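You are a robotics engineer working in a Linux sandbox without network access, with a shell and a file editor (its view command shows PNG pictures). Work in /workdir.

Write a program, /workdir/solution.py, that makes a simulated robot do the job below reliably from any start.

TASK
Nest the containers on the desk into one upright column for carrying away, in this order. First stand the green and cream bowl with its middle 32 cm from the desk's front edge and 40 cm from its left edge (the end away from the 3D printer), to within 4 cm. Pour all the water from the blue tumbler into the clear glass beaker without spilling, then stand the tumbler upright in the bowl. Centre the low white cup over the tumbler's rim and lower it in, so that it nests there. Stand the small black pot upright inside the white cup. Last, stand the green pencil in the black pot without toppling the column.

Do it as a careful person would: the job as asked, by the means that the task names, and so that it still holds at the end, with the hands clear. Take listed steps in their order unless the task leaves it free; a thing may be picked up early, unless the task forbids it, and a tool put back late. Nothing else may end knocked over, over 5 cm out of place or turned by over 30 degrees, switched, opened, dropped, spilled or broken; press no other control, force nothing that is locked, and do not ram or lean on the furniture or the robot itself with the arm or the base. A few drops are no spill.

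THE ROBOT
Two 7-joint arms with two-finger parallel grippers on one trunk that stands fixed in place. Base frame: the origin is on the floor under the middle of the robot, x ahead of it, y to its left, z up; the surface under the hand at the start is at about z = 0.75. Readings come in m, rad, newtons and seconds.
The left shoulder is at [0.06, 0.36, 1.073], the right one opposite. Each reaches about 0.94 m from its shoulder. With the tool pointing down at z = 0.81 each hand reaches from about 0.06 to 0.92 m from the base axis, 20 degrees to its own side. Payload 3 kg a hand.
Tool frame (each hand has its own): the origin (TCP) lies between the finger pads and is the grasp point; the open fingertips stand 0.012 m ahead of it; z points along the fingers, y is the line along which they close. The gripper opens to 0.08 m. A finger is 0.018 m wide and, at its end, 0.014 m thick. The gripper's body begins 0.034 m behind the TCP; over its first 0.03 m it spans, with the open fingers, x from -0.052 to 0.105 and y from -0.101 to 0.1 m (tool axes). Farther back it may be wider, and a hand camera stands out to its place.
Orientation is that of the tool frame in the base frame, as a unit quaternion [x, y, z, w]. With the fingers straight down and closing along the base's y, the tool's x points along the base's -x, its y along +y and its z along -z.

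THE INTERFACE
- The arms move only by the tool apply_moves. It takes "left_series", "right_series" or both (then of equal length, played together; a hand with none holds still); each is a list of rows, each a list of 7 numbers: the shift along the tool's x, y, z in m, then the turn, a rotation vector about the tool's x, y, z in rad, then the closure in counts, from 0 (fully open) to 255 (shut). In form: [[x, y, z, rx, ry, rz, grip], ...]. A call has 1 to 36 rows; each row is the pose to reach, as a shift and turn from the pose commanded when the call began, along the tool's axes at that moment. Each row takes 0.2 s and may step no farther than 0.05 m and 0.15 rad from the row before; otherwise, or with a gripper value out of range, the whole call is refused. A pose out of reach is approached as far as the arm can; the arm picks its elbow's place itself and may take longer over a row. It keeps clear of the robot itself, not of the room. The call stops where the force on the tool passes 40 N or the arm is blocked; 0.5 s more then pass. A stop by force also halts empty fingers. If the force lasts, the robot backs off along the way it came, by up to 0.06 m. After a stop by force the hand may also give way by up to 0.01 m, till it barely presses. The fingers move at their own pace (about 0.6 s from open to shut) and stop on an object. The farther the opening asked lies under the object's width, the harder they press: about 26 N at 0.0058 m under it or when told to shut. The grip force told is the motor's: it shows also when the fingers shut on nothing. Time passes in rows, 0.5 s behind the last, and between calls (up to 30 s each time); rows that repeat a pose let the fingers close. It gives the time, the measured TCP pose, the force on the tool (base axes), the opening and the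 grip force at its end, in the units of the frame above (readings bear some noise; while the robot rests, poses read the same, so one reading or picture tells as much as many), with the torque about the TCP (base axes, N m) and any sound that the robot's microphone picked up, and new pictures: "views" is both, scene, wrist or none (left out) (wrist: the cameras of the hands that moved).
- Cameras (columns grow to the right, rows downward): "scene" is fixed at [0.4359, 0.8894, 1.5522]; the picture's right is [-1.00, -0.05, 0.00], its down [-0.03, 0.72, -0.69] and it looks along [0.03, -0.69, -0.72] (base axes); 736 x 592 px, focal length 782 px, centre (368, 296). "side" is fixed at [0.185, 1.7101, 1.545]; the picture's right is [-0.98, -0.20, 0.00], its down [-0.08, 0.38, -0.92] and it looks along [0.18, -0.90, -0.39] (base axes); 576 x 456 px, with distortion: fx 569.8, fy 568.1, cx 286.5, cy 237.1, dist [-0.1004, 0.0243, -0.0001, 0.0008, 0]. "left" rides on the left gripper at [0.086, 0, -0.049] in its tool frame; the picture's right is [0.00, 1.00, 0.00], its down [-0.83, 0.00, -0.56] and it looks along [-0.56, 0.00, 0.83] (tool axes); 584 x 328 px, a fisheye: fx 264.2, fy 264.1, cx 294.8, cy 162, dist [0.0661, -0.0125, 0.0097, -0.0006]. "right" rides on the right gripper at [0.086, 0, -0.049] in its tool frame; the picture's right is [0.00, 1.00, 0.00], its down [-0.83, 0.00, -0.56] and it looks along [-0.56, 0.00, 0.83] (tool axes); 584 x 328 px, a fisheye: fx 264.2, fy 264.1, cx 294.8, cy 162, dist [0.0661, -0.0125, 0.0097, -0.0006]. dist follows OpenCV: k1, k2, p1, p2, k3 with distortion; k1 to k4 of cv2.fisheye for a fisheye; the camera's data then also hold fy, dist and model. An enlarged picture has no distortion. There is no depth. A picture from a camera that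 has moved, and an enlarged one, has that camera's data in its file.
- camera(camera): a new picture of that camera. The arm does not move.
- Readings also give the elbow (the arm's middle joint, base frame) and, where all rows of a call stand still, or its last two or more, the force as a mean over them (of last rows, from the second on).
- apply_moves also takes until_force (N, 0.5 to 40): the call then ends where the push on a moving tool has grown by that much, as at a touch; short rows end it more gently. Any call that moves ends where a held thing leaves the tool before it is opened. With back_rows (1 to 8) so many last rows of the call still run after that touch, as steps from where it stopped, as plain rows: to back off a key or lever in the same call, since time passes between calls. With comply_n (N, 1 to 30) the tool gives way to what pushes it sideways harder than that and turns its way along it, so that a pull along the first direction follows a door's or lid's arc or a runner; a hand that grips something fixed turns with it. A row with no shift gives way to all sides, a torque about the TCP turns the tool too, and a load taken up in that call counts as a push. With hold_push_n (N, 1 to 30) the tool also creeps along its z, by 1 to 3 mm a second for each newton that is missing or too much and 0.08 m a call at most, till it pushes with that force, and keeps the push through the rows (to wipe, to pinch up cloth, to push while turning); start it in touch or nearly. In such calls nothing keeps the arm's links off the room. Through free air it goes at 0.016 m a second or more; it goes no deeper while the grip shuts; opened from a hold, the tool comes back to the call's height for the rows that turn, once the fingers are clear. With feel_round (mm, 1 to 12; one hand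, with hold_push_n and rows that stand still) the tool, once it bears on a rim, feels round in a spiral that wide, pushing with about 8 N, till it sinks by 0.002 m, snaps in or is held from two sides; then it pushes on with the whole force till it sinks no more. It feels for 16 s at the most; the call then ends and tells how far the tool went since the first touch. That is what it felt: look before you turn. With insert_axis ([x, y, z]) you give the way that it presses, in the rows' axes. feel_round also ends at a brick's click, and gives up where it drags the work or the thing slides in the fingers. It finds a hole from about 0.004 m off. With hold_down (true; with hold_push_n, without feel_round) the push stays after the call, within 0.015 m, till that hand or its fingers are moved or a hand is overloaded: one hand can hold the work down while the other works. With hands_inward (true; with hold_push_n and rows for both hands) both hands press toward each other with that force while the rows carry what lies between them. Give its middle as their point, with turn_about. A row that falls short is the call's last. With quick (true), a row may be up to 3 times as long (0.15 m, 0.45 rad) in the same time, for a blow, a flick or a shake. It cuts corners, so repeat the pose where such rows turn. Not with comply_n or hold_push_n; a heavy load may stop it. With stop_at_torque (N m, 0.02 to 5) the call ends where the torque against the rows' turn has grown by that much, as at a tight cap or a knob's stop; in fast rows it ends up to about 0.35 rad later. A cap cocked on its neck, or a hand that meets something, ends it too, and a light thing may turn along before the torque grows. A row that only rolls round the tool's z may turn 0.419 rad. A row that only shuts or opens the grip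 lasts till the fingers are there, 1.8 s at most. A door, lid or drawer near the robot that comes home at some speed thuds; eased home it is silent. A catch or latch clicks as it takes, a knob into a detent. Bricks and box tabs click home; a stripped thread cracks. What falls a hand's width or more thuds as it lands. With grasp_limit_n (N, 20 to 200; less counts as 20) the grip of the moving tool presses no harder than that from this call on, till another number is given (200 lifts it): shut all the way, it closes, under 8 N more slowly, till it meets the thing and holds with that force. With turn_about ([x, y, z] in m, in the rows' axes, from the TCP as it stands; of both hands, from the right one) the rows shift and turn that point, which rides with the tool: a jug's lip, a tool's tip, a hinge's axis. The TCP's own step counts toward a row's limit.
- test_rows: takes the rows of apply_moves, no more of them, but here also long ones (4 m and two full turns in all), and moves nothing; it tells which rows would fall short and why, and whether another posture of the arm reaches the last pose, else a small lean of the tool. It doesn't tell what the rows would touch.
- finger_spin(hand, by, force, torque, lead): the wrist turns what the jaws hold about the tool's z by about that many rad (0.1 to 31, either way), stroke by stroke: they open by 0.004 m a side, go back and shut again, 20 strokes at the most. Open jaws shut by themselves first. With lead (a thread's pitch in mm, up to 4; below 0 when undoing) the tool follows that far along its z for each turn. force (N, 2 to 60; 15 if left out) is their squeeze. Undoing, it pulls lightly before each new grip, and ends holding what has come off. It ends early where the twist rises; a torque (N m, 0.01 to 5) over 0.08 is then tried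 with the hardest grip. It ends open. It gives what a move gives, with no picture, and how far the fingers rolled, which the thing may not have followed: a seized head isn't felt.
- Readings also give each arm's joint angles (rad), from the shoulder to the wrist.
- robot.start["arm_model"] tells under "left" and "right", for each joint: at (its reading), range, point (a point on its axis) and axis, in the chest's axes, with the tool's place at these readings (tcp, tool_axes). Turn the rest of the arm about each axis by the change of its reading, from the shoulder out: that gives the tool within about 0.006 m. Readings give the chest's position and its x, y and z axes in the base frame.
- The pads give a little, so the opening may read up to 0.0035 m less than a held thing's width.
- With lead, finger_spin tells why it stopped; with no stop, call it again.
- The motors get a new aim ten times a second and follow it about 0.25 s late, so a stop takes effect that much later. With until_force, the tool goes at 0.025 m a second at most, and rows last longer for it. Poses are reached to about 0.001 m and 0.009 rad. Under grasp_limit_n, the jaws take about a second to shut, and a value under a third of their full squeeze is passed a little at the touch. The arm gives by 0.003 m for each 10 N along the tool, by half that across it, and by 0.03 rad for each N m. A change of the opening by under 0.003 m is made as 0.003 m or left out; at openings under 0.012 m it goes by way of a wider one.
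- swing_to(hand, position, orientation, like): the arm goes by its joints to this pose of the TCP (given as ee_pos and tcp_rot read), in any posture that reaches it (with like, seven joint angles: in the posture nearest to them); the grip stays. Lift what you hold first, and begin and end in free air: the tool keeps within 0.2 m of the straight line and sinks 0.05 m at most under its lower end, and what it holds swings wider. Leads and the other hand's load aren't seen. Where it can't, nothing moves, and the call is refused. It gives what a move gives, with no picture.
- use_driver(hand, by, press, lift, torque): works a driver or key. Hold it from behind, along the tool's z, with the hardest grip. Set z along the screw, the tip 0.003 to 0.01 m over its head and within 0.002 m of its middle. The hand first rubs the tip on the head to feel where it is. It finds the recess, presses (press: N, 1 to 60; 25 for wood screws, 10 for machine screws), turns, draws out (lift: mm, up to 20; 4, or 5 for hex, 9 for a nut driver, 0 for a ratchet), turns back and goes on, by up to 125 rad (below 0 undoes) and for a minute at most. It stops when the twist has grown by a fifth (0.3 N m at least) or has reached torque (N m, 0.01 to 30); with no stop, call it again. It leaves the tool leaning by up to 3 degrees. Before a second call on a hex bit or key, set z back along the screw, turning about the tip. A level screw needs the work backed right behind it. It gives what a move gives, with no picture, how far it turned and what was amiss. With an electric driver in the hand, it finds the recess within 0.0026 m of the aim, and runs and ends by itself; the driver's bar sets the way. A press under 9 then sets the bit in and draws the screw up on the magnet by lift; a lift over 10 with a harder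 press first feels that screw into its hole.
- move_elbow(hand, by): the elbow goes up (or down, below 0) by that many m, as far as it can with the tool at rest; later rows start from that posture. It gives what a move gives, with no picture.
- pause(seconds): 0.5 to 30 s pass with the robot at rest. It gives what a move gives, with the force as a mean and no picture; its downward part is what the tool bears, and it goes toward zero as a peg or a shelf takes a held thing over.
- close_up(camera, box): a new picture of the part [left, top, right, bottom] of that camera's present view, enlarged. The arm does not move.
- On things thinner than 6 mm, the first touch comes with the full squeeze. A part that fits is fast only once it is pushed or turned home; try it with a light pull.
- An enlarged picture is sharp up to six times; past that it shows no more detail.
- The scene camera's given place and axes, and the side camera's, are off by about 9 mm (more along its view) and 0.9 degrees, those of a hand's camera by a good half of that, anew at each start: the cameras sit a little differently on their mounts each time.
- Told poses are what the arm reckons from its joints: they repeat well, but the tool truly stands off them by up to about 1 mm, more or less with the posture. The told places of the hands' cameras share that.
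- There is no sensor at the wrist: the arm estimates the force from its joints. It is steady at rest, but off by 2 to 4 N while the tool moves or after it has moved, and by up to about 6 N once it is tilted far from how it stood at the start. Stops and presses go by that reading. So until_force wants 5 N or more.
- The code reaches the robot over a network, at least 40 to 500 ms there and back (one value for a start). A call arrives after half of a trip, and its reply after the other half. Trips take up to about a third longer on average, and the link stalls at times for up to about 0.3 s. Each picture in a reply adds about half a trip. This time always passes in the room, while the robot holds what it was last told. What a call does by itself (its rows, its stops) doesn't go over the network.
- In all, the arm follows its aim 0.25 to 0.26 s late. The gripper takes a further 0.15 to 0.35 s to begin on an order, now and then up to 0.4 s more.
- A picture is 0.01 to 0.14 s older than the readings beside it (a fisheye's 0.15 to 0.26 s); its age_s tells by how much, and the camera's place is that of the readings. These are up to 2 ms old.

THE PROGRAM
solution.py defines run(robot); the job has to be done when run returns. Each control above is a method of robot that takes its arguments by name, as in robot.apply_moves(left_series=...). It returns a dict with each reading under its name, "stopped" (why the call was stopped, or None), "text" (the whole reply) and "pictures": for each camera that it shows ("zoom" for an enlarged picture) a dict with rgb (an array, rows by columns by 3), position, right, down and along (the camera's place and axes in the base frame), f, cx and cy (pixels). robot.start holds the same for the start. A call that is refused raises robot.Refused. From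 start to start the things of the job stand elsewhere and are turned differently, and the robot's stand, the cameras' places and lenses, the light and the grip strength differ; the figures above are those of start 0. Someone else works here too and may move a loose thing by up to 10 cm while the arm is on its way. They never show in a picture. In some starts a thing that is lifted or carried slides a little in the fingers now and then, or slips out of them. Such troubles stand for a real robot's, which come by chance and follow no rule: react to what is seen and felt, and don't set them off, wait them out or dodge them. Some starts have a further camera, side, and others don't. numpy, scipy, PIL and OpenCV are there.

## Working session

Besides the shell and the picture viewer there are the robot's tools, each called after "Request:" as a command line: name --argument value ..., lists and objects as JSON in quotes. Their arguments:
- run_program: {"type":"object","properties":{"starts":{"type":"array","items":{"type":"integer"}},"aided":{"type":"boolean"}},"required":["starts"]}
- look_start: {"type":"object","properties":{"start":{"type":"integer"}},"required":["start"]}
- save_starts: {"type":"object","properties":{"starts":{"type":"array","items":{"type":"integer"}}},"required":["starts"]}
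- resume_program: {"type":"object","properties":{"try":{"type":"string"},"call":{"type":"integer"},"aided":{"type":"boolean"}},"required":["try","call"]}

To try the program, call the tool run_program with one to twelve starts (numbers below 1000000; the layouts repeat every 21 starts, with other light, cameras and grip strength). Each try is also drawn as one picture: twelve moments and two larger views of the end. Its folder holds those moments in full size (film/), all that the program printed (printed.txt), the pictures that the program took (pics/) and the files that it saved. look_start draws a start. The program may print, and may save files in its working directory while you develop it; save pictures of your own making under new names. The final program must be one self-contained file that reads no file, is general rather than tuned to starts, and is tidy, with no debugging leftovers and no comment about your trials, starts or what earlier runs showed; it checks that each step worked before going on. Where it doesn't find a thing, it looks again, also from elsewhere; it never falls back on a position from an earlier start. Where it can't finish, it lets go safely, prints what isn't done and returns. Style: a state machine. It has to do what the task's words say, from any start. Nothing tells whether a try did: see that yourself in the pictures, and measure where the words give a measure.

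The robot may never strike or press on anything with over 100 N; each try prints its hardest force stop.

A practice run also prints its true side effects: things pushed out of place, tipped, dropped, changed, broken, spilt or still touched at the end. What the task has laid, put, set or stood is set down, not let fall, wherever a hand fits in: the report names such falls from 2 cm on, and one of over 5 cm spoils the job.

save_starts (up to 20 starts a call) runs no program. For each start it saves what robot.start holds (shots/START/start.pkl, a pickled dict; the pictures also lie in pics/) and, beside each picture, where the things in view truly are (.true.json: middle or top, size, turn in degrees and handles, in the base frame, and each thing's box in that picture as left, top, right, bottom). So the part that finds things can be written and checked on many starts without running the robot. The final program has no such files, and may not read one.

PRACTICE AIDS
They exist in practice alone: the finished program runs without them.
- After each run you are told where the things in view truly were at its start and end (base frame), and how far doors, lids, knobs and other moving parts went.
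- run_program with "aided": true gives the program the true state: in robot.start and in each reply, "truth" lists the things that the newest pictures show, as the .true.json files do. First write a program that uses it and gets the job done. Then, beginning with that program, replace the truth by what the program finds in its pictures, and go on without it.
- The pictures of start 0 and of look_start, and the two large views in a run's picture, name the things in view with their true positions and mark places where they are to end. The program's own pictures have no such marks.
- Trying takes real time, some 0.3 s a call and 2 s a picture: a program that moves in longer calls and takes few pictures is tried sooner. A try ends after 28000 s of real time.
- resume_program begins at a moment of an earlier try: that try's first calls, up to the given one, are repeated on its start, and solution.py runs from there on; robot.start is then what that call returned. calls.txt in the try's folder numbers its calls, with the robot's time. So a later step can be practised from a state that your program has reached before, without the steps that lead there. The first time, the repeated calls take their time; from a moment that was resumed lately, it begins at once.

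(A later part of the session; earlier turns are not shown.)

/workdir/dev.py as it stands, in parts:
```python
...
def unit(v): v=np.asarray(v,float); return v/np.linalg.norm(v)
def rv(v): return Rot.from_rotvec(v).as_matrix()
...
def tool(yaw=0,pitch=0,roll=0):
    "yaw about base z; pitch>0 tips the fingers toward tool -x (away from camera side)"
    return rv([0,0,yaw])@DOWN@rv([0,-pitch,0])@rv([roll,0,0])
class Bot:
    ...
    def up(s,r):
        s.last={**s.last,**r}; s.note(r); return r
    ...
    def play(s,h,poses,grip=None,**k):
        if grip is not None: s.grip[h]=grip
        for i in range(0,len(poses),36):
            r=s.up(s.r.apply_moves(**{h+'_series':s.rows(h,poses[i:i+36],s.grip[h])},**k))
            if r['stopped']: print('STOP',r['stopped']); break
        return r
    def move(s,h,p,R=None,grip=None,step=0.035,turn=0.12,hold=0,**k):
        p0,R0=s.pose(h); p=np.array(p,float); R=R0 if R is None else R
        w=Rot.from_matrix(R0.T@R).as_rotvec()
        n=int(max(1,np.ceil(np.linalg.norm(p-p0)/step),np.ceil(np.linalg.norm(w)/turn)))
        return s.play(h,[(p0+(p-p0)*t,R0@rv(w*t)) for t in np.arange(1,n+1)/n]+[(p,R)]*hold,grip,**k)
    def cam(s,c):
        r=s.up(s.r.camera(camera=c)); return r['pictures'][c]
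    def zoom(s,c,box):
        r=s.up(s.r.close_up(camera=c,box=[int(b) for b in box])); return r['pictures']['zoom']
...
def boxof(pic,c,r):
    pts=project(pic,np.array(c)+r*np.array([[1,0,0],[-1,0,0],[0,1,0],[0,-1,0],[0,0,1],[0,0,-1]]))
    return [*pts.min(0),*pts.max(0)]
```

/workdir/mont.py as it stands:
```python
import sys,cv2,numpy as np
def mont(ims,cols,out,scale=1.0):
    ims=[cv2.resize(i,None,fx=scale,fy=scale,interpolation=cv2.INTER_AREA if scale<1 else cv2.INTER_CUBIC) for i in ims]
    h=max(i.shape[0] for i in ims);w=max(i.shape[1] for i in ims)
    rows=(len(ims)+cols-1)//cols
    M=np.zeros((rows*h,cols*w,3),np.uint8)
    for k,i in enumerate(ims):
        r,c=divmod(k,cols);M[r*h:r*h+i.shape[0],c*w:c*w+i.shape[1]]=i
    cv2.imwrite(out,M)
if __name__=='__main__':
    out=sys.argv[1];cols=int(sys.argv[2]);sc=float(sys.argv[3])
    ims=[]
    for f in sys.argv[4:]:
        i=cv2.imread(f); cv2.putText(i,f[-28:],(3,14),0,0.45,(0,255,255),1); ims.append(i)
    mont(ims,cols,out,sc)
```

View /workdir/v/a.png

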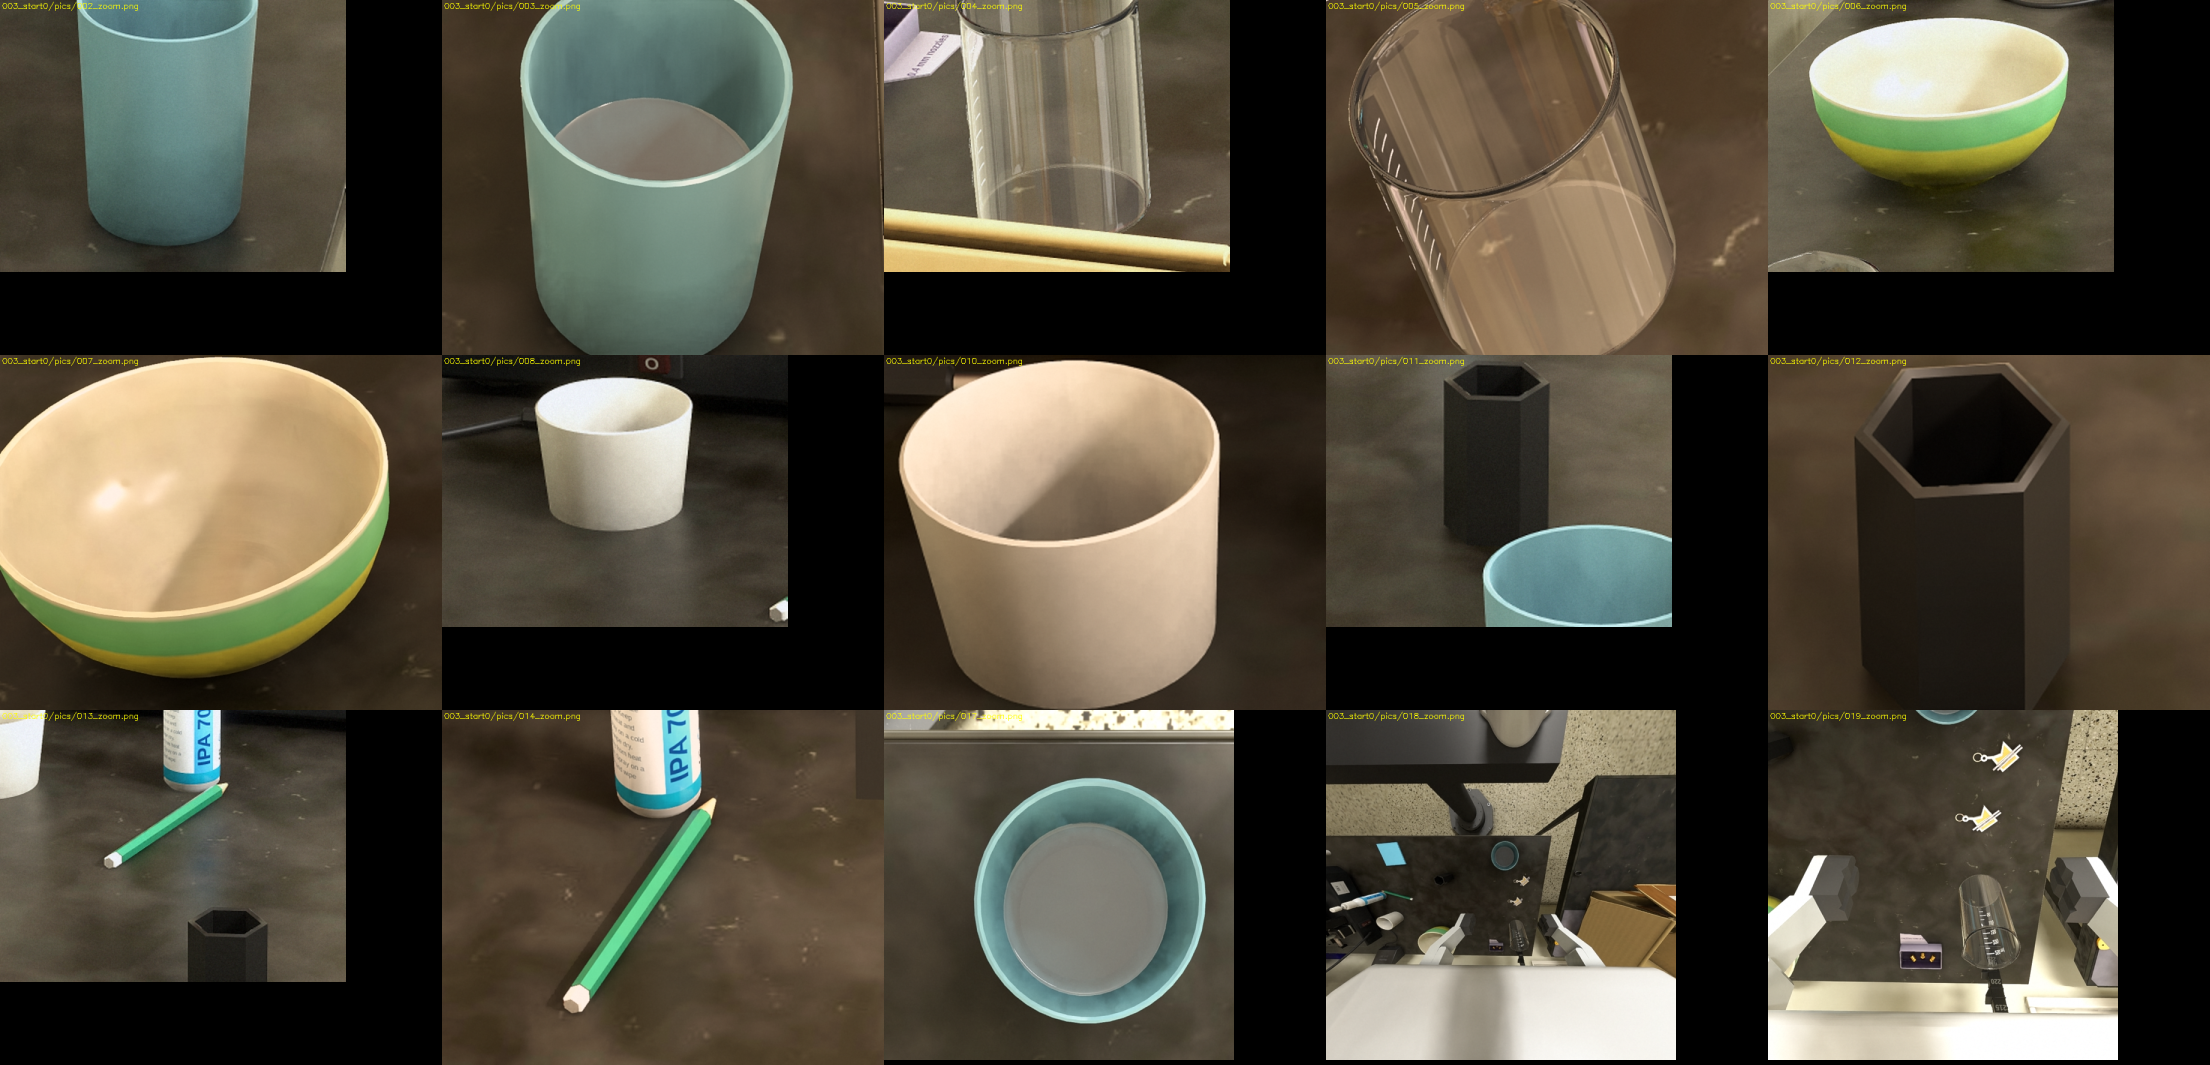

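```bash
cd /workdir; cat >> dev.py <<'E'
def show(b,h,tag,*names):
    L=b.last
    print(f"[{tag}] t={L['clock']} p={L[h+'_ee_pos']} w={L[h+'_width']} gf={L[h+'_grip_force']} F={L[h+'_force']} T={L[h+'_torque']} q={L[h+'_joint angles']}", [ (n,b.truth[n]['centre'],b.truth[n].get('tilt'),b.truth[n].get('yaw'),b.truth[n].get('foot_top_z'),{k:v for k,v in b.truth[n].items() if k not in('name','centre','size','yaw','tilt','foot_top_z','box')}) for n in names], [l for l in L['text'].split('\n') if 'sound' in l or 'heard' in l])
def snap(b,c,r,cam='scene'):
    return b.zoom(cam,boxof(b.r.start['pictures'][cam],c,r))
E
cat > solution.py <<'E'
import sys; sys.path.insert(0,'/workdir')
from dev import *
D=np.radians
def run(robot):
    b=Bot(robot); T=b.truth; Z=np.array([0,0,1.])
    goal=np.array(T['black desk top_top']['top'])+[.02,-.02,0]
    bowl=np.array(T['bowl']['centre']); tum=np.array(T['water tumbler']['centre']); bk=np.array(T['lab beaker']['centre'])
    b.move('left',[0.35,0.45,1.1])
    h='right'
    u=unit([-0.874,-0.486,0]); R=tool(D(119))
    R=rv(np.cross(Z,u)*D(12))@R
    g=bowl+u*0.072; g[2]=0.803
    b.move(h,g+Z*0.15,R,grip=130); show(b,h,'above')
    snap(b,g+Z*0.22,0.2,'side'); snap(b,g+Z*0.22,0.2,'scene')
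    b.move(h,g-R[:,2]*0.04,R); b.move(h,g,R,step=0.02); show(b,h,'at','bowl')
    b.move(h,g,R,grip=255,hold=3); show(b,h,'shut','bowl')
    b.move(h,g+Z*0.03,R,step=0.01,hold=2); show(b,h,'lift','bowl'); b.cam('scene'); show(b,h,'lift','bowl'); b.cam(h)
    g2=goal+u*0.072; g2[2]=g[2]
    b.move(h,g2+Z*0.03,R,step=0.02); b.move(h,g2-Z*0.005,R,step=0.01,until_force=6); show(b,h,'down','bowl'); print(b.last['text'])
    p,_=b.pose(h); b.move(h,p,R,grip=130,hold=2); b.move(h,p-R[:,2]*0.1,R); b.move(h,[0.45,-0.2,1.1],tool(D(60))); b.cam('scene'); show(b,h,'bowl done','bowl')
    h='left'
    al=D(30); d=unit([-0.3,-1,0]); ax=np.cross(Z,d)
    def TR(d,a): return tool(np.arctan2(d[1],d[0]),a)
    R=TR(d,al); print(R)
    g=tum.copy(); g[2]=0.845-0.016; g=g-R[:,2]*0.002
    b.move(h,g-R[:,2]*0.1+Z*0.03,R); b.move(h,g-R[:,2]*0.06,R); b.cam(h); b.move(h,g,R,step=0.015); show(b,h,'at','water tumbler'); snap(b,g,0.13)
    b.move(h,g,R,grip=255,hold=3); show(b,h,'shut','water tumbler')
    b.move(h,g+Z*0.04,R,step=0.01,hold=3);b.cam(h); show(b,h,'lift','water tumbler')
    lip=tum+d*0.035; lip[2]=0.845; off=g-lip
    def pose(th):
        hz=np.interp(th,[0,D(35),D(60),D(90)],[0.04,0.035,0.025,0.02]); back=np.interp(th,[0,D(35),D(60)],[0.045,0.016,0.012])
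        L=bk-d*back; L[2]=0.845+hz
        Q=rv(ax*th); return L+Q@off,Q@R
    b.move(h,*pose(0),step=0.02); show(b,h,'by beaker','water tumbler')
    th=0
    for t2 in [30,45,60,75,90,105]:
        b.play(h,[pose(D(t)) for t in np.arange(th+2.5,t2+.1,2.5)]); th=t2
        b.cam(h); snap(b,bk+Z*0.06,0.14); show(b,h,f'tilt {t2}','water tumbler','lab beaker')
    b.play(h,[pose(D(t)) for t in np.arange(th-5,-.1,-5)]); b.cam(h);show(b,h,'back','water tumbler','lab beaker')
    g2=g-tum+goal; g2[2]=g[2]+0.004
    b.move(h,b.pose(h)[0]+Z*0.05,R); b.move(h,g2+Z*0.085,R); b.cam(h); b.move(h,g2+Z*0.01,R,step=0.02); b.move(h,g2-Z*0.006,R,step=0.004,until_force=6);  show(b,h,'down','water tumbler','bowl')
    p,_=b.pose(h); b.move(h,p,R,grip=0,hold=2); b.move(h,p-R[:,2]*0.1,R); b.cam(h); b.move(h,[0.4,0.4,1.1],tool(0)); b.cam('scene'); show(b,h,'done','water tumbler','bowl')
E
```

```text
(no output)
```

Request:
run_program --starts '[0]' --aided true

```text
start 0: the program crashed; ended at 7 s after 4 calls; force stops 0; side effects: none; picture: runs/004_start0/film.png
truly, at the start (base frame, m): bowl middle [0.789, 0.045, 0.783], turned 177.0 degrees; black desk top top [0.65, 0.12, 0.75], turned -90.0 degrees; water tumbler middle [0.421, 0.335, 0.798], turned 41.0 degrees; lab beaker middle [0.735, 0.394, 0.797], turned 110.0 degrees; bowl top [0.789, 0.045, 0.754], turned 177.0 degrees; desiccant cup middle [0.691, -0.171, 0.773], turned 67.0 degrees; printed pot middle [0.497, 0.116, 0.779], turned -82.0 degrees; silica cup top [0.691, -0.171, 0.754], turned 67.0 degrees; pencil middle [0.577, -0.124, 0.754], turned -108.0 degrees; tool stand top [0.497, 0.116, 0.754], turned -82.0 degrees; print head lead middle [0.616, -0.309, 1.046]; spray button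 middle [0.578, -0.19, 0.858], slid to -0.0 (shut 0.0, open 0.004); gantry end stop middle [0.663, -0.274, 0.886], slid to -0.0 (shut 0.0, open 0.002); spray bottle middle [0.578, -0.19, 0.798], turned -142.0 degrees; gantry lead middle [0.761, -0.268, 0.896]; print head middle [0.588, -0.378, 0.925], slid to 0.0 (shut 0.0, open 0.17)
truly, at the end (base frame, m): bowl middle [0.789, 0.045, 0.783], turned 177.0 degrees; black desk top top [0.65, 0.12, 0.75], turned -90.0 degrees; water tumbler middle [0.421, 0.335, 0.798], turned 41.0 degrees; lab beaker middle [0.735, 0.394, 0.797], turned 110.0 degrees; bowl top [0.789, 0.045, 0.754], turned 177.0 degrees; desiccant cup middle [0.691, -0.171, 0.773], turned 67.0 degrees; printed pot middle [0.497, 0.116, 0.779], turned -82.0 degrees; silica cup top [0.691, -0.171, 0.754], turned 67.0 degrees; pencil middle [0.577, -0.124, 0.754], turned -108.0 degrees; tool stand top [0.497, 0.116, 0.754], turned -82.0 degrees; spray button middle [0.578, -0.19, 0.858], slid to -0.0 (shut 0.0, open 0.004); gantry lead middle [0.761, -0.268, 0.896]; spray bottle middle [0.578, -0.19, 0.798], turned -142.0 degrees; gantry end stop middle [0.663, -0.274, 0.886], slid to -0.0 (shut 0.0, open 0.002); barrel plug middle [0.739, -0.252, 0.754], turned -90.0 degrees; printer power switch middle [0.7, -0.272, 0.784], turned to -12.0 degrees (shut -12.0, open 12.0)
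truly, parts that move: spray button slides from 0 (shut) to 4 (open) mm: -0 at the start, -0 to -0 on the way, -0 at the end; gantry end stop slides from 0 (shut) to 2 (open) mm: -0 at the start, -0 to -0 on the way, -0 at the end; print head slides from 0 (shut) to 170 (open) mm: 0 at the start, 0 to 0 on the way, 0 at the end; printer power switch turns from -12 (shut) to 12 (open) degrees: -12 at the start, -12 to -12 on the way, -12 at the end
[above] t=6.0 p=[0.7263, 0.0095, 0.9537] w=0.0394 gf=0.0 F=[-0.1, 0.2, -1.4] T=[-0.12, -0.07, -0.06] q=[0.257, 0.705, 0.325, 1.433, -0.276, 0.838, -1.426] [] []
Traceback (most recent call last):
  File "solution.py", line 14, in run
    snap(b,g+Z*0.22,0.2,'side'); snap(b,g+Z*0.22,0.2,'scene')
                                 ~~~~^^^^^^^^^^^^^^^^^^^^^^^^
  File "/workdir/dev.py", line 53, in snap
    return b.zoom(cam,boxof(b.r.start['pictures'][cam],c,r))
           ~~~~~~^^^^^^^^^^^^^^^^^^^^^^^^^^^^^^^^^^^^^^^^^^^
  File "/workdir/dev.py", line 36, in zoom
    r=s.up(s.r.close_up(camera=c,box=[int(b) for b in box])); return r['pictures']['zoom']
           ~~~~~~~~~~~~^^^^^^^^^^^^^^^^^^^^^^^^^^^^^^^^^^^^
Refused: -82 is not a number from 0 to 592
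```

```bash
cd /workdir; python3 - <<'E'
s=open('dev.py').read()
s=s.replace("        r=s.up(s.r.close_up(","        H,W=s.r.start['pictures'][c]['rgb'].shape[:2]; box=np.clip(box,0,[W-20,H-20,W,H]); box[2:]=np.maximum(box[2:],box[:2]+20)\n        r=s.up(s.r.close_up(")
open('dev.py','w').write(s)
E
```

```text
(no output)
```

Request:
run_program --starts '[0]' --aided true

```text
start 0: the program crashed; ended at 40 s after 26 calls; force stops 0; side effects: none; picture: runs/005_start0/film.png
truly, at the start (base frame, m): bowl middle [0.789, 0.045, 0.783], turned 177.0 degrees; black desk top top [0.65, 0.12, 0.75], turned -90.0 degrees; water tumbler middle [0.421, 0.335, 0.798], turned 41.0 degrees; lab beaker middle [0.735, 0.394, 0.797], turned 110.0 degrees; bowl top [0.789, 0.045, 0.754], turned 177.0 degrees; desiccant cup middle [0.691, -0.171, 0.773], turned 67.0 degrees; printed pot middle [0.497, 0.116, 0.779], turned -82.0 degrees; silica cup top [0.691, -0.171, 0.754], turned 67.0 degrees; pencil middle [0.577, -0.124, 0.754], turned -108.0 degrees; tool stand top [0.497, 0.116, 0.754], turned -82.0 degrees; print head lead middle [0.616, -0.309, 1.046]; spray button middle [0.578, -0.19, 0.858], slid to -0.0 (shut 0.0, open 0.004); gantry end stop middle [0.663, -0.274, 0.886], slid to -0.0 (shut 0.0, open 0.002); spray bottle middle [0.578, -0.19, 0.798], turned -142.0 degrees; gantry lead middle [0.761, -0.268, 0.896]; print head middle [0.588, -0.378, 0.925], slid to 0.0 (shut 0.0, open 0.17)
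truly, at the end (base frame, m): bowl middle [0.675, 0.095, 0.783], turned 171.0 degrees; black desk top top [0.65, 0.12, 0.75], turned -90.0 degrees; water tumbler middle [0.583, 0.4, 0.801], turned 49.0 degrees; lab beaker middle [0.735, 0.394, 0.797], turned 110.0 degrees; bowl top [0.675, 0.095, 0.754], turned 171.0 degrees; desiccant cup middle [0.691, -0.171, 0.773], turned 67.0 degrees; printed pot middle [0.497, 0.116, 0.779], turned -82.0 degrees; silica cup top [0.691, -0.171, 0.754], turned 67.0 degrees; pencil middle [0.577, -0.124, 0.754], turned -108.0 degrees; tool stand top [0.497, 0.116, 0.754], turned -82.0 degrees; pennant key tag middle [0.607, 0.389, 0.753], turned -141.0 degrees; pennant key tag middle [0.508, 0.408, 0.753], turned -137.0 degrees; print head lead middle [0.616, -0.309, 1.046]; printed test tower middle [0.87, 0.42, 0.871], turned -90.0 degrees; head end stop middle [0.605, -0.331, 0.942], slid to -0.0 (shut 0.0, open 0.002); right box flap middle [0.698, 0.673, 0.862], turned to 246.0 degrees (shut 0.0, open 255.0)
truly, parts that move: spray button slides from 0 (shut) to 4 (open) mm: -0 at the start, -0 to -0 on the way, -0 at the end; gantry end stop slides from 0 (shut) to 2 (open) mm: -0 at the start, -0 to -0 on the way, -0 at the end; print head slides from 0 (shut) to 170 (open) mm: 0 at the start, 0 to 0 on the way, 0 at the end; printer power switch turns from -12 (shut) to 12 (open) degrees: -12 at the start, -12 to -12 on the way, -12 at the end; printer gantry slides from 0 (shut) to 200 (open) mm: -0 at the start, -0 to -0 on the way, -0 at the end; right box flap turns from 0 (shut) to 255 (open) degrees: 246 at the start, 246 to 246 on the way, 246 at the end; head end stop slides from 0 (shut) to 2 (open) mm: -0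 at the start, -0 to -0 on the way, -0 at the end
e tool's z of: [4.014, -2.793]
chest position: [0.0, -0.0001, 1.0732]
chest axes: [[1.0, 0.0, 0.0], [0.0, 1.0, 0.0], [0.0, 0.0, 1.0]]
stopped in row 4 (right hand): the force on the tool changed by as much as was asked; the commanded pose now lies on the row's line, as far along as the tool got
[bowl done] t=24.0 p=[0.4504, -0.1985, 1.0997] w=0.0397 gf=0.1 F=[1.1, -0.1, -0.8] T=[-0.06, 0.32, 0.03] q=[0.159, -0.41, 0.213, 2.41, 0.091, 1.14, -0.731] [('bowl', [0.675, 0.095, 0.783], 0, 171.0, [0.75, 0.816], {})] []
[[ 0.2489  0.9578 -0.1437]
 [ 0.8295 -0.2873 -0.4789]
 [-0.5     0.     -0.866 ]]
[at] t=31.5 p=[0.4213, 0.3359, 0.8306] w=0.08 gf=0.0 F=[-0.5, 0.6, 1.2] T=[-0.04, -0.09, 0.32] q=[1.716, -0.375, -1.899, 2.714, 0.22, 0.555, -2.229] [('water tumbler', [0.421, 0.335, 0.798], 0, 41.0, [0.75, 0.845], {})] []
[shut] t=33.9 p=[0.4213, 0.3357, 0.8307] w=0.0702 gf=26.3 F=[-1.1, 0.4, 1.0] T=[-0.04, -0.08, 0.29] q=[1.717, -0.368, -1.895, 2.716, 0.22, 0.55, -2.222] [('water tumbler', [0.421, 0.335, 0.798], 0, 42.0, [0.75, 0.845], {})] []
[lift] t=36.2 p=[0.4216, 0.3365, 0.8708] w=0.0706 gf=25.5 F=[0.0, 0.5, -0.4] T=[-0.09, -0.17, 0.16] q=[1.368, -0.284, -1.524, 2.716, 0.304, 0.686, -2.241] [('water tumbler', [0.421, 0.335, 0.82], 0, 44.0, [0.772, 0.868], {})] []
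STOP stopped in row 12 (left hand): the held thing left the tool; the commanded pose is now the measured one
[by beaker] t=39.9 p=[0.6274, 0.4182, 0.8713] w=0.017 gf=0.1 F=[-0.6, 1.4, 0.3] T=[-0.06, -0.04, 0.13] q=[2.121, -0.7, -2.272, 1.95, -0.072, 0.97, -2.03] [('water tumbler', [0.583, 0.4, 0.801], 7, 49.0, [0.748, 0.854], {})] []
Traceback (most recent call last):
  File "solution.py", line 37, in run
    b.play(h,[pose(D(t)) for t in np.arange(th+2.5,t2+.1,2.5)]); th=t2
    ~~~~~~^^^^^^^^^^^^^^^^^^^^^^^^^^^^^^^^^^^^^^^^^^^^^^^^^^^^^
  File "/workdir/dev.py", line 25, in play
    r=s.up(s.r.apply_moves(**{h+'_series':s.rows(h,poses[i:i+36],s.grip[h])},**k))
           ~~~~~~~~~~~~~~~^^^^^^^^^^^^^^^^^^^^^^^^^^^^^^^^^^^^^^^^^^^^^^^^^^^^^^^
Refused: row 1 steps farther than a row can; nothing moved
```

```bash
cd /workdir; head -7 runs/005_start0/printed.txt | cut -c1-330; ls runs/005_start0/pics/*.png | tr '\n' ' '; python3 mont.py v/a.png 4 0.75 $(ls runs/005_start0/pics/*.png | grep -v 000_)
```

```text
[above] t=6.0 p=[0.7263, 0.0095, 0.9537] w=0.0394 gf=0.0 F=[-0.1, 0.2, -1.4] T=[-0.12, -0.07, -0.06] q=[0.257, 0.705, 0.325, 1.433, -0.276, 0.838, -1.426] [] []
[at] t=9.5 p=[0.7257, 0.0092, 0.8036] w=0.0394 gf=0.1 F=[0.0, -1.3, -0.6] T=[0.01, 0.0, -0.11] q=[0.295, 0.941, 0.26, 1.428, -0.349, 0.599, -1.382] [('bowl', [0.789, 0.045, 0.783], 0, 177.0, [0.75, 0.816], {})] []
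[shut] t=11.1 p=[0.7262, 0.0103, 0.8021] w=0.0037 gf=25.9 F=[0.4, -0.9, -0.3] T=[-0.06, -0.04, -0.07] q=[0.3, 0.948, 0.26, 1.414, -0.346, 0.611, -1.377] [('bowl', [0.794, 0.039, 0.784], 2, 171.0, [0.749, 0.819], {})] []
[lift] t=13.0 p=[0.7258, 0.0092, 0.8328] w=0.0035 gf=26.0 F=[1.7, -0.3, -2.5] T=[-0.1, 0.28, -0.02] q=[0.284, 0.89, 0.278, 1.436, -0.333, 0.653, -1.386] [('bowl', [0.793, 0.039, 0.814], 1, 171.0, [0.779, 0.85], {})] []
[lift] t=13.0 p=[0.7258, 0.0092, 0.8328] w=0.0035 gf=26.0 F=[1.7, -0.3, -2.5] T=[-0.1, 0.28, -0.02] q=[0.284, 0.89, 0.278, 1.436, -0.333, 0.653, -1.386] [('bowl', [0.793, 0.039, 0.814], 1, 171.0, [0.779, 0.85], {})] []
STOP stopped in row 4 (right hand): the force on the tool changed by as much as was asked; the commanded pose now lies on the row's line, as far along as the tool got
[down] t=18.3 p=[0.607, 0.0649, 0.8021] w=0.0035 gf=26.0 F=[1.0, -1.2, -1.9] T=[0.04, 0.13, 0.02] q=[0.429, 0.759, 0.236, 1.772, -0.419, 0.44, -1.133] [('bowl', [0.675, 0.095, 0.784], 2, 171.0, [0.748, 0.82], {})] []
runs/005_start0/pics/000_left.png runs/005_start0/pics/000_right.png runs/005_start0/pics/000_scene.png runs/005_start0/pics/000_side.png runs/005_start0/pics/004_zoom.png runs/005_start0/pics/005_zoom.png runs/005_start0/pics/011_scene.png runs/005_start0/pics/012_right.png runs/005_start0/pics/019_scene.png runs/005_start0/pics/023_left.png runs/005_start0/pics/025_zoom.png runs/005_start0/pics/029_left.png 
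```

View /workdir/v/a.png

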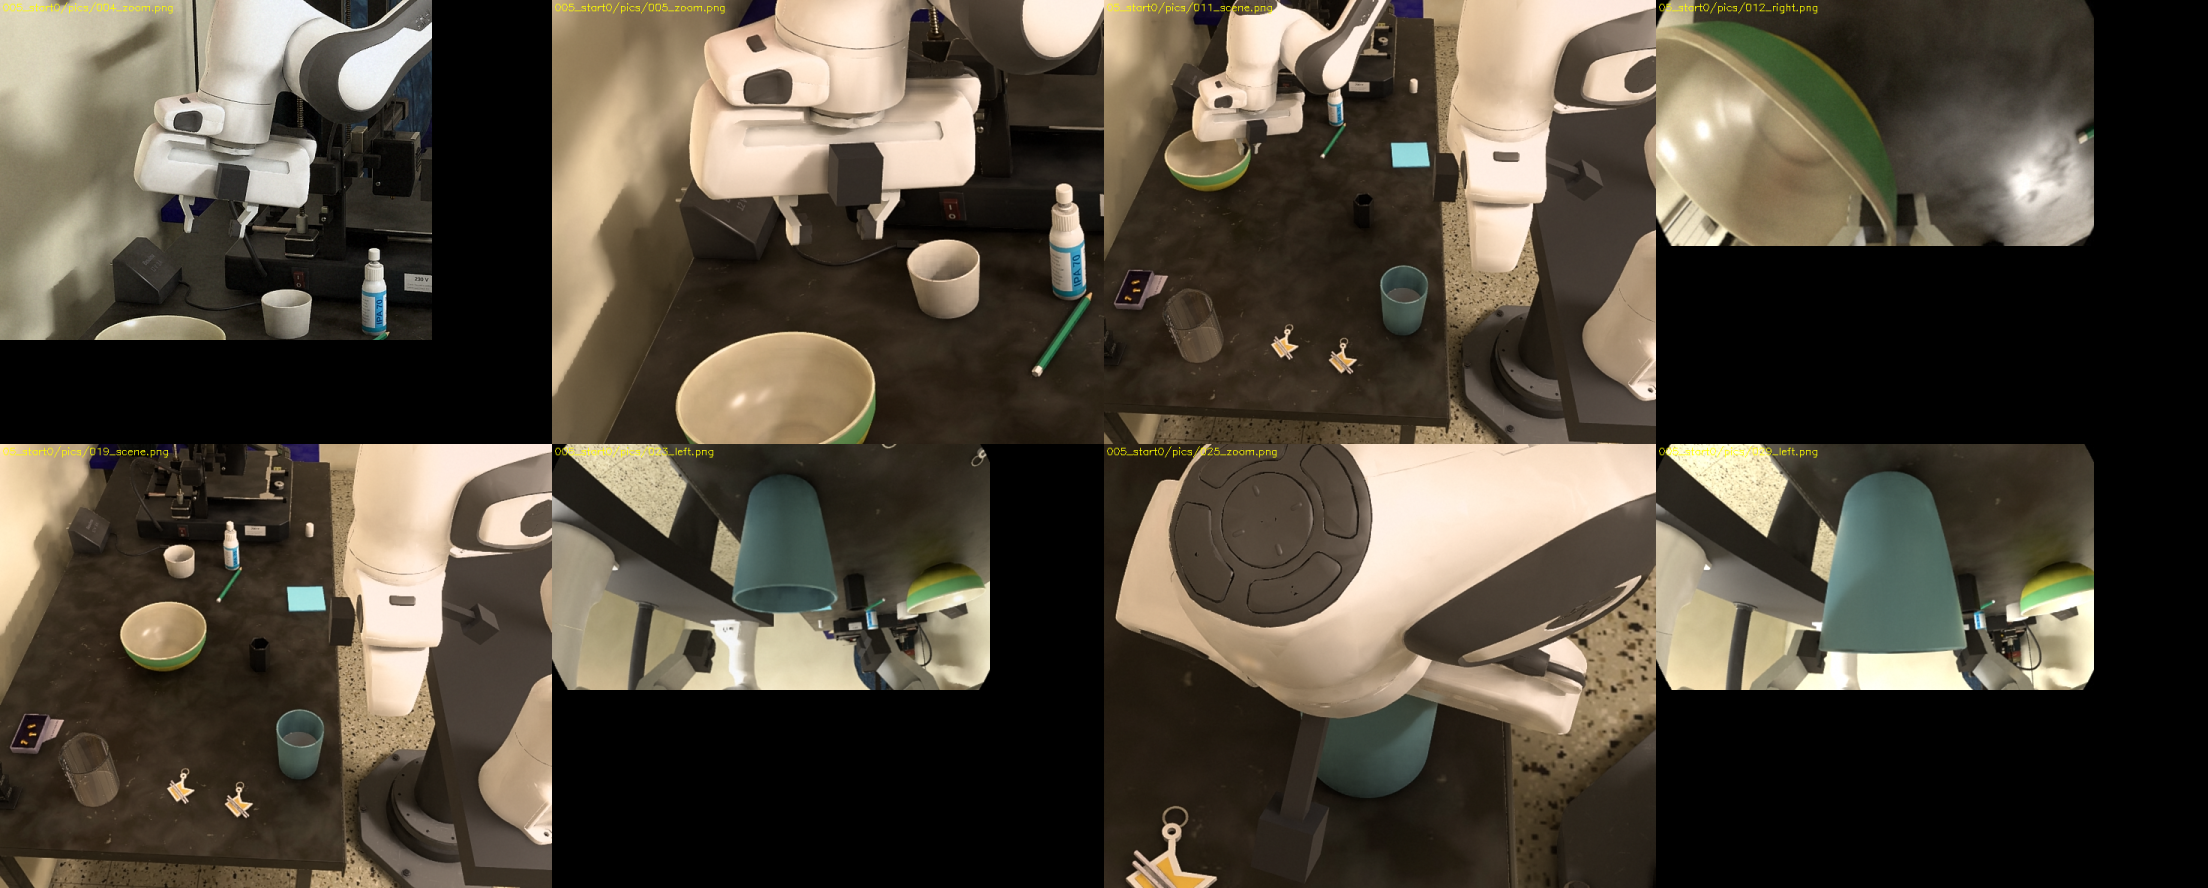

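```bash
cd /workdir; cat > solution.py <<'E'
import sys; sys.path.insert(0,'/workdir')
from dev import *
D=np.radians
def run(robot):
    b=Bot(robot); T=b.truth; Z=np.array([0,0,1.])
    tum=np.array(T['water tumbler']['centre'])
    h='left'
    al=D(30); d=unit([1,-0.3,0])
    def TR(d,a): return tool(np.arctan2(d[1],d[0]),a)
    R=TR(d,al)
    g=tum.copy(); g[2]=0.845-0.016; g=g-R[:,2]*0.002
    b.move(h,g-R[:,2]*0.1+Z*0.03,R); b.move(h,g-R[:,2]*0.06,R); b.cam(h); b.move(h,g,R,step=0.015)
    def rel(tag):
        t=T['water tumbler']; print(tag,b.last['clock'],np.array(t['centre'])-b.pose(h)[0],t['tilt'],b.last[h+'_width'],b.last[h+'_grip_force'],b.last[h+'_force'])
    rel('at')
    b.move(h,g,R,grip=255,hold=3); rel('shut')
    for k in range(1,9):
        b.move(h,g+Z*0.005*k,R); rel(f'up{k}')
    for k in range(3):
        b.up(robot.pause(seconds=3)); rel('pause')
    for k in range(4):
        b.move(h,g+Z*0.04+np.array([0.1,-0.03,0])*((k+1)%2),R,step=0.02); rel('side')
E
```

```text
(no output)
```

Request:
run_program --starts '[0,21,42]' --aided true

```text
start 0: the program ran to its end; ended at 37 s after 20 calls; force stops 0; side effects: water tumbler is still touched; picture: runs/006_start0/film.png
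truly, at the start (base frame, m): bowl middle [0.789, 0.045, 0.783], turned 177.0 degrees; black desk top top [0.65, 0.12, 0.75], turned -90.0 degrees; water tumbler middle [0.421, 0.335, 0.798], turned 41.0 degrees; lab beaker middle [0.735, 0.394, 0.797], turned 110.0 degrees; bowl top [0.789, 0.045, 0.754], turned 177.0 degrees; desiccant cup middle [0.691, -0.171, 0.773], turned 67.0 degrees; printed pot middle [0.497, 0.116, 0.779], turned -82.0 degrees; silica cup top [0.691, -0.171, 0.754], turned 67.0 degrees; pencil middle [0.577, -0.124, 0.754], turned -108.0 degrees; tool stand top [0.497, 0.116, 0.754], turned -82.0 degrees; print head lead middle [0.616, -0.309, 1.046]; spray button middle [0.578, -0.19, 0.858], slid to -0.0 (shut 0.0, open 0.004); gantry end stop middle [0.663, -0.274, 0.886], slid to -0.0 (shut 0.0, open 0.002); spray bottle middle [0.578, -0.19, 0.798], turned -142.0 degrees; gantry lead middle [0.761, -0.268, 0.896]; print head middle [0.588, -0.378, 0.925], slid to 0.0 (shut 0.0, open 0.17)
truly, at the end (base frame, m): bowl middle [0.789, 0.045, 0.783], turned 177.0 degrees; black desk top top [0.65, 0.12, 0.75], turned -90.0 degrees; water tumbler middle [0.419, 0.335, 0.837], turned 41.0 degrees; lab beaker middle [0.735, 0.394, 0.797], turned 110.0 degrees; bowl top [0.789, 0.045, 0.754], turned 177.0 degrees; desiccant cup middle [0.691, -0.171, 0.773], turned 67.0 degrees; printed pot middle [0.497, 0.116, 0.779], turned -82.0 degrees; silica cup top [0.691, -0.171, 0.754], turned 67.0 degrees; pencil middle [0.577, -0.124, 0.754], turned -108.0 degrees; tool stand top [0.497, 0.116, 0.754], turned -82.0 degrees; pennant key tag middle [0.508, 0.408, 0.753], turned -137.0 degrees; pennant key tag middle [0.6, 0.387, 0.753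], turned -142.0 degrees; print head lead middle [0.616, -0.309, 1.046]; spray button middle [0.578, -0.19, 0.858], slid to -0.0 (shut 0.0, open 0.004); rubber grommet middle [0.48, 0.623, 0.753], turned 0.0 degrees; gantry end stop middle [0.663, -0.274, 0.886], slid to -0.0 (shut 0.0, open 0.002)
truly, parts that move: spray button slides from 0 (shut) to 4 (open) mm: -0 at the start, -0 to -0 on the way, -0 at the end; gantry end stop slides from 0 (shut) to 2 (open) mm: -0 at the start, -0 to -0 on the way, -0 at the end; print head slides from 0 (shut) to 170 (open) mm: 0 at the start, 0 to 0 on the way, 0 at the end
at 7.8 [ 0.0016 -0.0009 -0.0332] 0 0.08 0.1 [-0.1, 0.4, 0.9]
shut 9.8 [-0.0008 -0.0009 -0.0328] 0 0.0702 26.5 [-0.8, 0.2, 0.9]
up1 10.8 [ 0.     -0.0006 -0.0329] 0 0.0702 26.3 [-0.6, 0.3, -0.8]
up2 11.7 [-0.0013 -0.0005 -0.0328] 1 0.0702 25.5 [-0.9, 0.1, -1.5]
up3 12.7 [-0.0003 -0.0006 -0.0333] 0 0.0702 26.7 [-0.5, -0.1, -2.2]
up4 13.6 [-0.001  -0.0009 -0.0334] 0 0.0702 26.1 [-0.1, -0.4, -1.1]
up5 14.6 [-0.0016 -0.0007 -0.0338] 1 0.0702 26.5 [0.3, -0.2, -1.0]
up6 15.5 [-0.0004 -0.0004 -0.0331] 0 0.0702 25.9 [0.6, -0.8, -1.3]
up7 16.4 [-0.0008 -0.0006 -0.0333] 0 0.0702 25.7 [-0.1, 0.6, -1.7]
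up8 17.4 [-0.0008 -0.0006 -0.0332] 0 0.0702 25.7 [0.3, 0.6, -2.8]
pause 21.1 [-0.0008 -0.0006 -0.0331] 0 0.0702 25.9 [0.4, 0.6, -2.7]
pause 24.9 [-0.0008 -0.0006 -0.0331] 0 0.0702 26.4 [0.5, 0.6, -2.7]
pause 28.6 [-0.0008 -0.0006 -0.0331] 0 0.0702 25.6 [0.5, 0.7, -2.8]
side 30.6 [-0.0009 -0.0009 -0.0331] 0 0.0702 26.2 [-1.5, 0.1, -1.8]
side 32.5 [-0.0011 -0.0003 -0.0335] 0 0.0702 25.8 [0.7, -0.4, -1.6]
side 34.5 [-0.0004 -0.0012 -0.0335] 0 0.0702 26.4 [0.0, -0.8, -2.2]
side 36.4 [-0.0005 -0.0003 -0.0334] 0 0.0702 25.7 [0.7, 0.5, -0.8]

start 21: the program ran to its end; ended at 33 s after 20 calls; force stops 0; side effects: water tumbler is still touched; picture: runs/006_start21/film.png
truly, at the start (base frame, m): bowl middle [0.789, 0.045, 0.783], turned 177.0 degrees; black desk top top [0.65, 0.12, 0.75], turned -90.0 degrees; water tumbler middle [0.421, 0.335, 0.798], turned 41.0 degrees; lab beaker middle [0.735, 0.394, 0.797], turned 110.0 degrees; bowl top [0.789, 0.045, 0.754], turned 177.0 degrees; desiccant cup middle [0.691, -0.171, 0.773], turned 67.0 degrees; printed pot middle [0.497, 0.116, 0.779], turned -82.0 degrees; silica cup top [0.691, -0.171, 0.754], turned 67.0 degrees; pencil middle [0.577, -0.124, 0.754], turned -108.0 degrees; tool stand top [0.497, 0.116, 0.754], turned -82.0 degrees; print head lead middle [0.616, -0.309, 1.046]; rubber foot middle [0.91, -0.093, 1.242], turned -90.0 degrees; spray button middle [0.578, -0.19, 0.858], slid to -0.0 (shut 0.0, open 0.004); gantry end stop middle [0.663, -0.274, 0.886], slid to -0.0 (shut 0.0, open 0.002); gantry lead middle [0.761, -0.269, 0.896]; parts bin middle [0.963, -0.062, 1.262], turned -90.0 degrees
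truly, at the end (base frame, m): bowl middle [0.789, 0.045, 0.783], turned 177.0 degrees; black desk top top [0.65, 0.12, 0.75], turned -90.0 degrees; water tumbler middle [0.42, 0.333, 0.839], turned 42.0 degrees; lab beaker middle [0.735, 0.394, 0.797], turned 110.0 degrees; bowl top [0.789, 0.045, 0.754], turned 177.0 degrees; desiccant cup middle [0.691, -0.171, 0.773], turned 67.0 degrees; printed pot middle [0.497, 0.116, 0.779], turned -82.0 degrees; silica cup top [0.691, -0.171, 0.754], turned 67.0 degrees; pencil middle [0.577, -0.124, 0.754], turned -108.0 degrees; tool stand top [0.497, 0.116, 0.754], turned -82.0 degrees; pennant key tag middle [0.508, 0.408, 0.753], turned -137.0 degrees; pennant key tag middle [0.6, 0.387, 0.753], turned -142.0 degrees; print head lead middle [0.616, -0.309, 1.046]; rubber foot middle [0.91, -0.093, 1.242], turned -90.0 degrees; rubber grommet middle [0.48, 0.623, 0.753], turned 0.0 degrees; spray button middle [0.578, -0.19, 0.858], slid to -0.0 (shut 0.0, open 0.004)
truly, parts that move: spray button slides from 0 (shut) to 4 (open) mm: -0 at the start, -0 to -0 on the way, -0 at the end; gantry end stop slides from 0 (shut) to 2 (open) mm: -0 at the start, -0 to -0 on the way, -0 at the end
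at 6.8 [ 0.0011  0.0005 -0.0325] 0 0.0801 0.2 [1.5, 0.4, 1.0]
shut 8.7 [ 0.0011 -0.0005 -0.0325] 0 0.0703 35.1 [1.5, 0.6, 0.5]
up1 9.5 [ 0.0014 -0.0005 -0.0332] 0 0.0703 35.4 [1.4, 0.7, -1.2]
up2 10.3 [ 0.0011 -0.0002 -0.0328] 0 0.0703 34.9 [1.6, 1.3, -1.4]
up3 11.1 [ 0.0008 -0.0003 -0.0327] 0 0.0703 34.5 [1.3, 1.5, -2.2]
up4 11.9 [ 0.0015 -0.0003 -0.0324] 0 0.0703 34.9 [1.8, 0.7, -1.7]
up5 12.7 [ 0.0013 -0.0009 -0.0326] 0 0.0703 35.0 [1.7, 1.0, -1.1]
up6 13.5 [ 0.001  -0.0008 -0.0328] 1 0.0703 34.7 [1.8, 1.3, -1.4]
up7 14.4 [ 0.0018 -0.0001 -0.0324] 0 0.0703 35.1 [1.9, 0.8, -0.9]
up8 15.2 [ 0.0009 -0.0002 -0.033 ] 0 0.0703 35.1 [1.3, 0.7, -1.6]
pause 18.8 [ 0.0009 -0.0011 -0.033 ] 0 0.0703 34.4 [1.3, 0.7, -1.5]
pause 22.4 [ 0.0008 -0.0011 -0.033 ] 0 0.0703 35.4 [1.2, 0.6, -1.5]
pause 26.0 [ 0.0009 -0.0011 -0.033 ] 0 0.0703 34.9 [1.2, 0.5, -1.6]
side 27.8 [ 0.0011 -0.001  -0.0326] 0 0.0703 35.0 [-0.1, 1.8, -1.0]
side 29.6 [ 0.0013 -0.0008 -0.0327] 0 0.0703 35.1 [1.7, 0.3, 0.1]
side 31.4 [ 0.0011 -0.0006 -0.0324] 1 0.0703 34.5 [0.7, 1.1, -1.7]
side 33.3 [ 0.0009 -0.0011 -0.0324] 0 0.0703 34.9 [1.6, 0.6, 0.3]

start 42: the program ran to its end; ended at 39 s after 20 calls; force stops 0; side effects: water tumbler is still touched; picture: runs/006_start42/film.png
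truly, at the start (base frame, m): bowl middle [0.789, 0.045, 0.783], turned 177.0 degrees; black desk top top [0.65, 0.12, 0.75], turned -90.0 degrees; water tumbler middle [0.421, 0.335, 0.798], turned 41.0 degrees; lab beaker middle [0.735, 0.394, 0.797], turned 110.0 degrees; bowl top [0.789, 0.045, 0.754], turned 177.0 degrees; desiccant cup middle [0.691, -0.171, 0.773], turned 67.0 degrees; printed pot middle [0.497, 0.116, 0.779], turned -82.0 degrees; silica cup top [0.691, -0.171, 0.754], turned 67.0 degrees; pencil middle [0.577, -0.124, 0.754], turned -108.0 degrees; tool stand top [0.497, 0.116, 0.754], turned -82.0 degrees; print head lead middle [0.616, -0.309, 1.046]; spray button middle [0.578, -0.19, 0.858], slid to -0.0 (shut 0.0, open 0.004); tape roll middle [0.941, 0.276, 1.262], turned -90.0 degrees; wooden block middle [0.954, 0.278, 1.24], turned -90.0 degrees; rubber foot middle [0.91, -0.093, 1.242], turned -90.0 degrees; parts bin middle [0.963, 0.274, 1.262], turned -90.0 degrees
truly, at the end (base frame, m): bowl middle [0.789, 0.045, 0.783], turned 177.0 degrees; black desk top top [0.65, 0.12, 0.75], turned -90.0 degrees; water tumbler middle [0.421, 0.335, 0.838], turned 41.0 degrees; lab beaker middle [0.735, 0.394, 0.797], turned 110.0 degrees; bowl top [0.789, 0.045, 0.754], turned 177.0 degrees; desiccant cup middle [0.691, -0.171, 0.773], turned 67.0 degrees; printed pot middle [0.497, 0.116, 0.779], turned -82.0 degrees; silica cup top [0.691, -0.171, 0.754], turned 67.0 degrees; pencil middle [0.577, -0.124, 0.754], turned -108.0 degrees; tool stand top [0.497, 0.116, 0.754], turned -82.0 degrees; pennant key tag middle [0.508, 0.408, 0.753], turned -137.0 degrees; pennant key tag middle [0.6, 0.387, 0.753], turned -142.0 degrees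; rubber grommet middle [0.48, 0.623, 0.753], turned 0.0 degrees; print head lead middle [0.616, -0.309, 1.046]; spray button middle [0.578, -0.19, 0.858], slid to -0.0 (shut 0.0, open 0.004); rubber foot middle [0.91, -0.093, 1.242], turned -90.0 degrees
truly, parts that move: spray button slides from 0 (shut) to 4 (open) mm: -0 at the start, -0 to -0 on the way, -0 at the end
at 8.9 [ 0.0015  0.     -0.0329] 0 0.0801 0.1 [2.4, 0.2, 0.2]
shut 11.1 [ 0.0005 -0.0006 -0.033 ] 0 0.0703 22.6 [2.0, -0.4, 0.2]
up1 12.1 [ 0.0007 -0.0001 -0.0338] 0 0.0703 22.9 [1.5, 1.0, -2.2]
up2 13.1 [ 0.0013 -0.0004 -0.0337] 0 0.0703 23.2 [1.6, -0.1, -2.2]
up3 14.2 [ 0.0009 -0.0005 -0.0336] 0 0.0703 22.4 [1.6, 0.7, -3.5]
up4 15.2 [ 0.0008 -0.0002 -0.0338] 0 0.0703 22.7 [1.7, 0.1, -2.5]
up5 16.2 [ 0.0004 -0.0003 -0.0338] 0 0.0703 22.9 [1.0, 0.1, -2.1]
up6 17.3 [ 0.0008  0.0002 -0.0331] 0 0.0703 23.0 [0.6, 1.0, -3.3]
up7 18.3 [ 0.0005 -0.0002 -0.0331] 0 0.0703 23.2 [1.7, -0.4, -2.9]
up8 19.3 [ 0.001  -0.0005 -0.0328] 0 0.0703 23.4 [2.2, -1.1, -1.3]
pause 23.1 [ 0.001  -0.0006 -0.0338] 0 0.0703 22.7 [2.3, -0.9, -1.6]
pause 27.0 [ 0.0009 -0.0006 -0.0338] 0 0.0703 23.1 [2.2, -0.8, -1.2]
pause 30.8 [ 0.001  -0.0006 -0.0338] 0 0.0703 23.4 [2.0, -0.9, -1.5]
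side 32.9 [ 0.001  -0.0001 -0.0332] 0 0.0703 22.6 [-0.4, -0.8, -1.3]
side 34.9 [ 0.0011  0.0002 -0.0332] 0 0.0703 23.0 [1.9, -0.5, -1.8]
side 36.9 [ 0.0007 -0.0003 -0.0332] 0 0.0703 23.7 [-0.3, 0.0, -2.4]
side 39.0 [ 0.0014  0.0003 -0.0331] 0 0.0703 22.6 [1.1, -1.5, -1.2]
```

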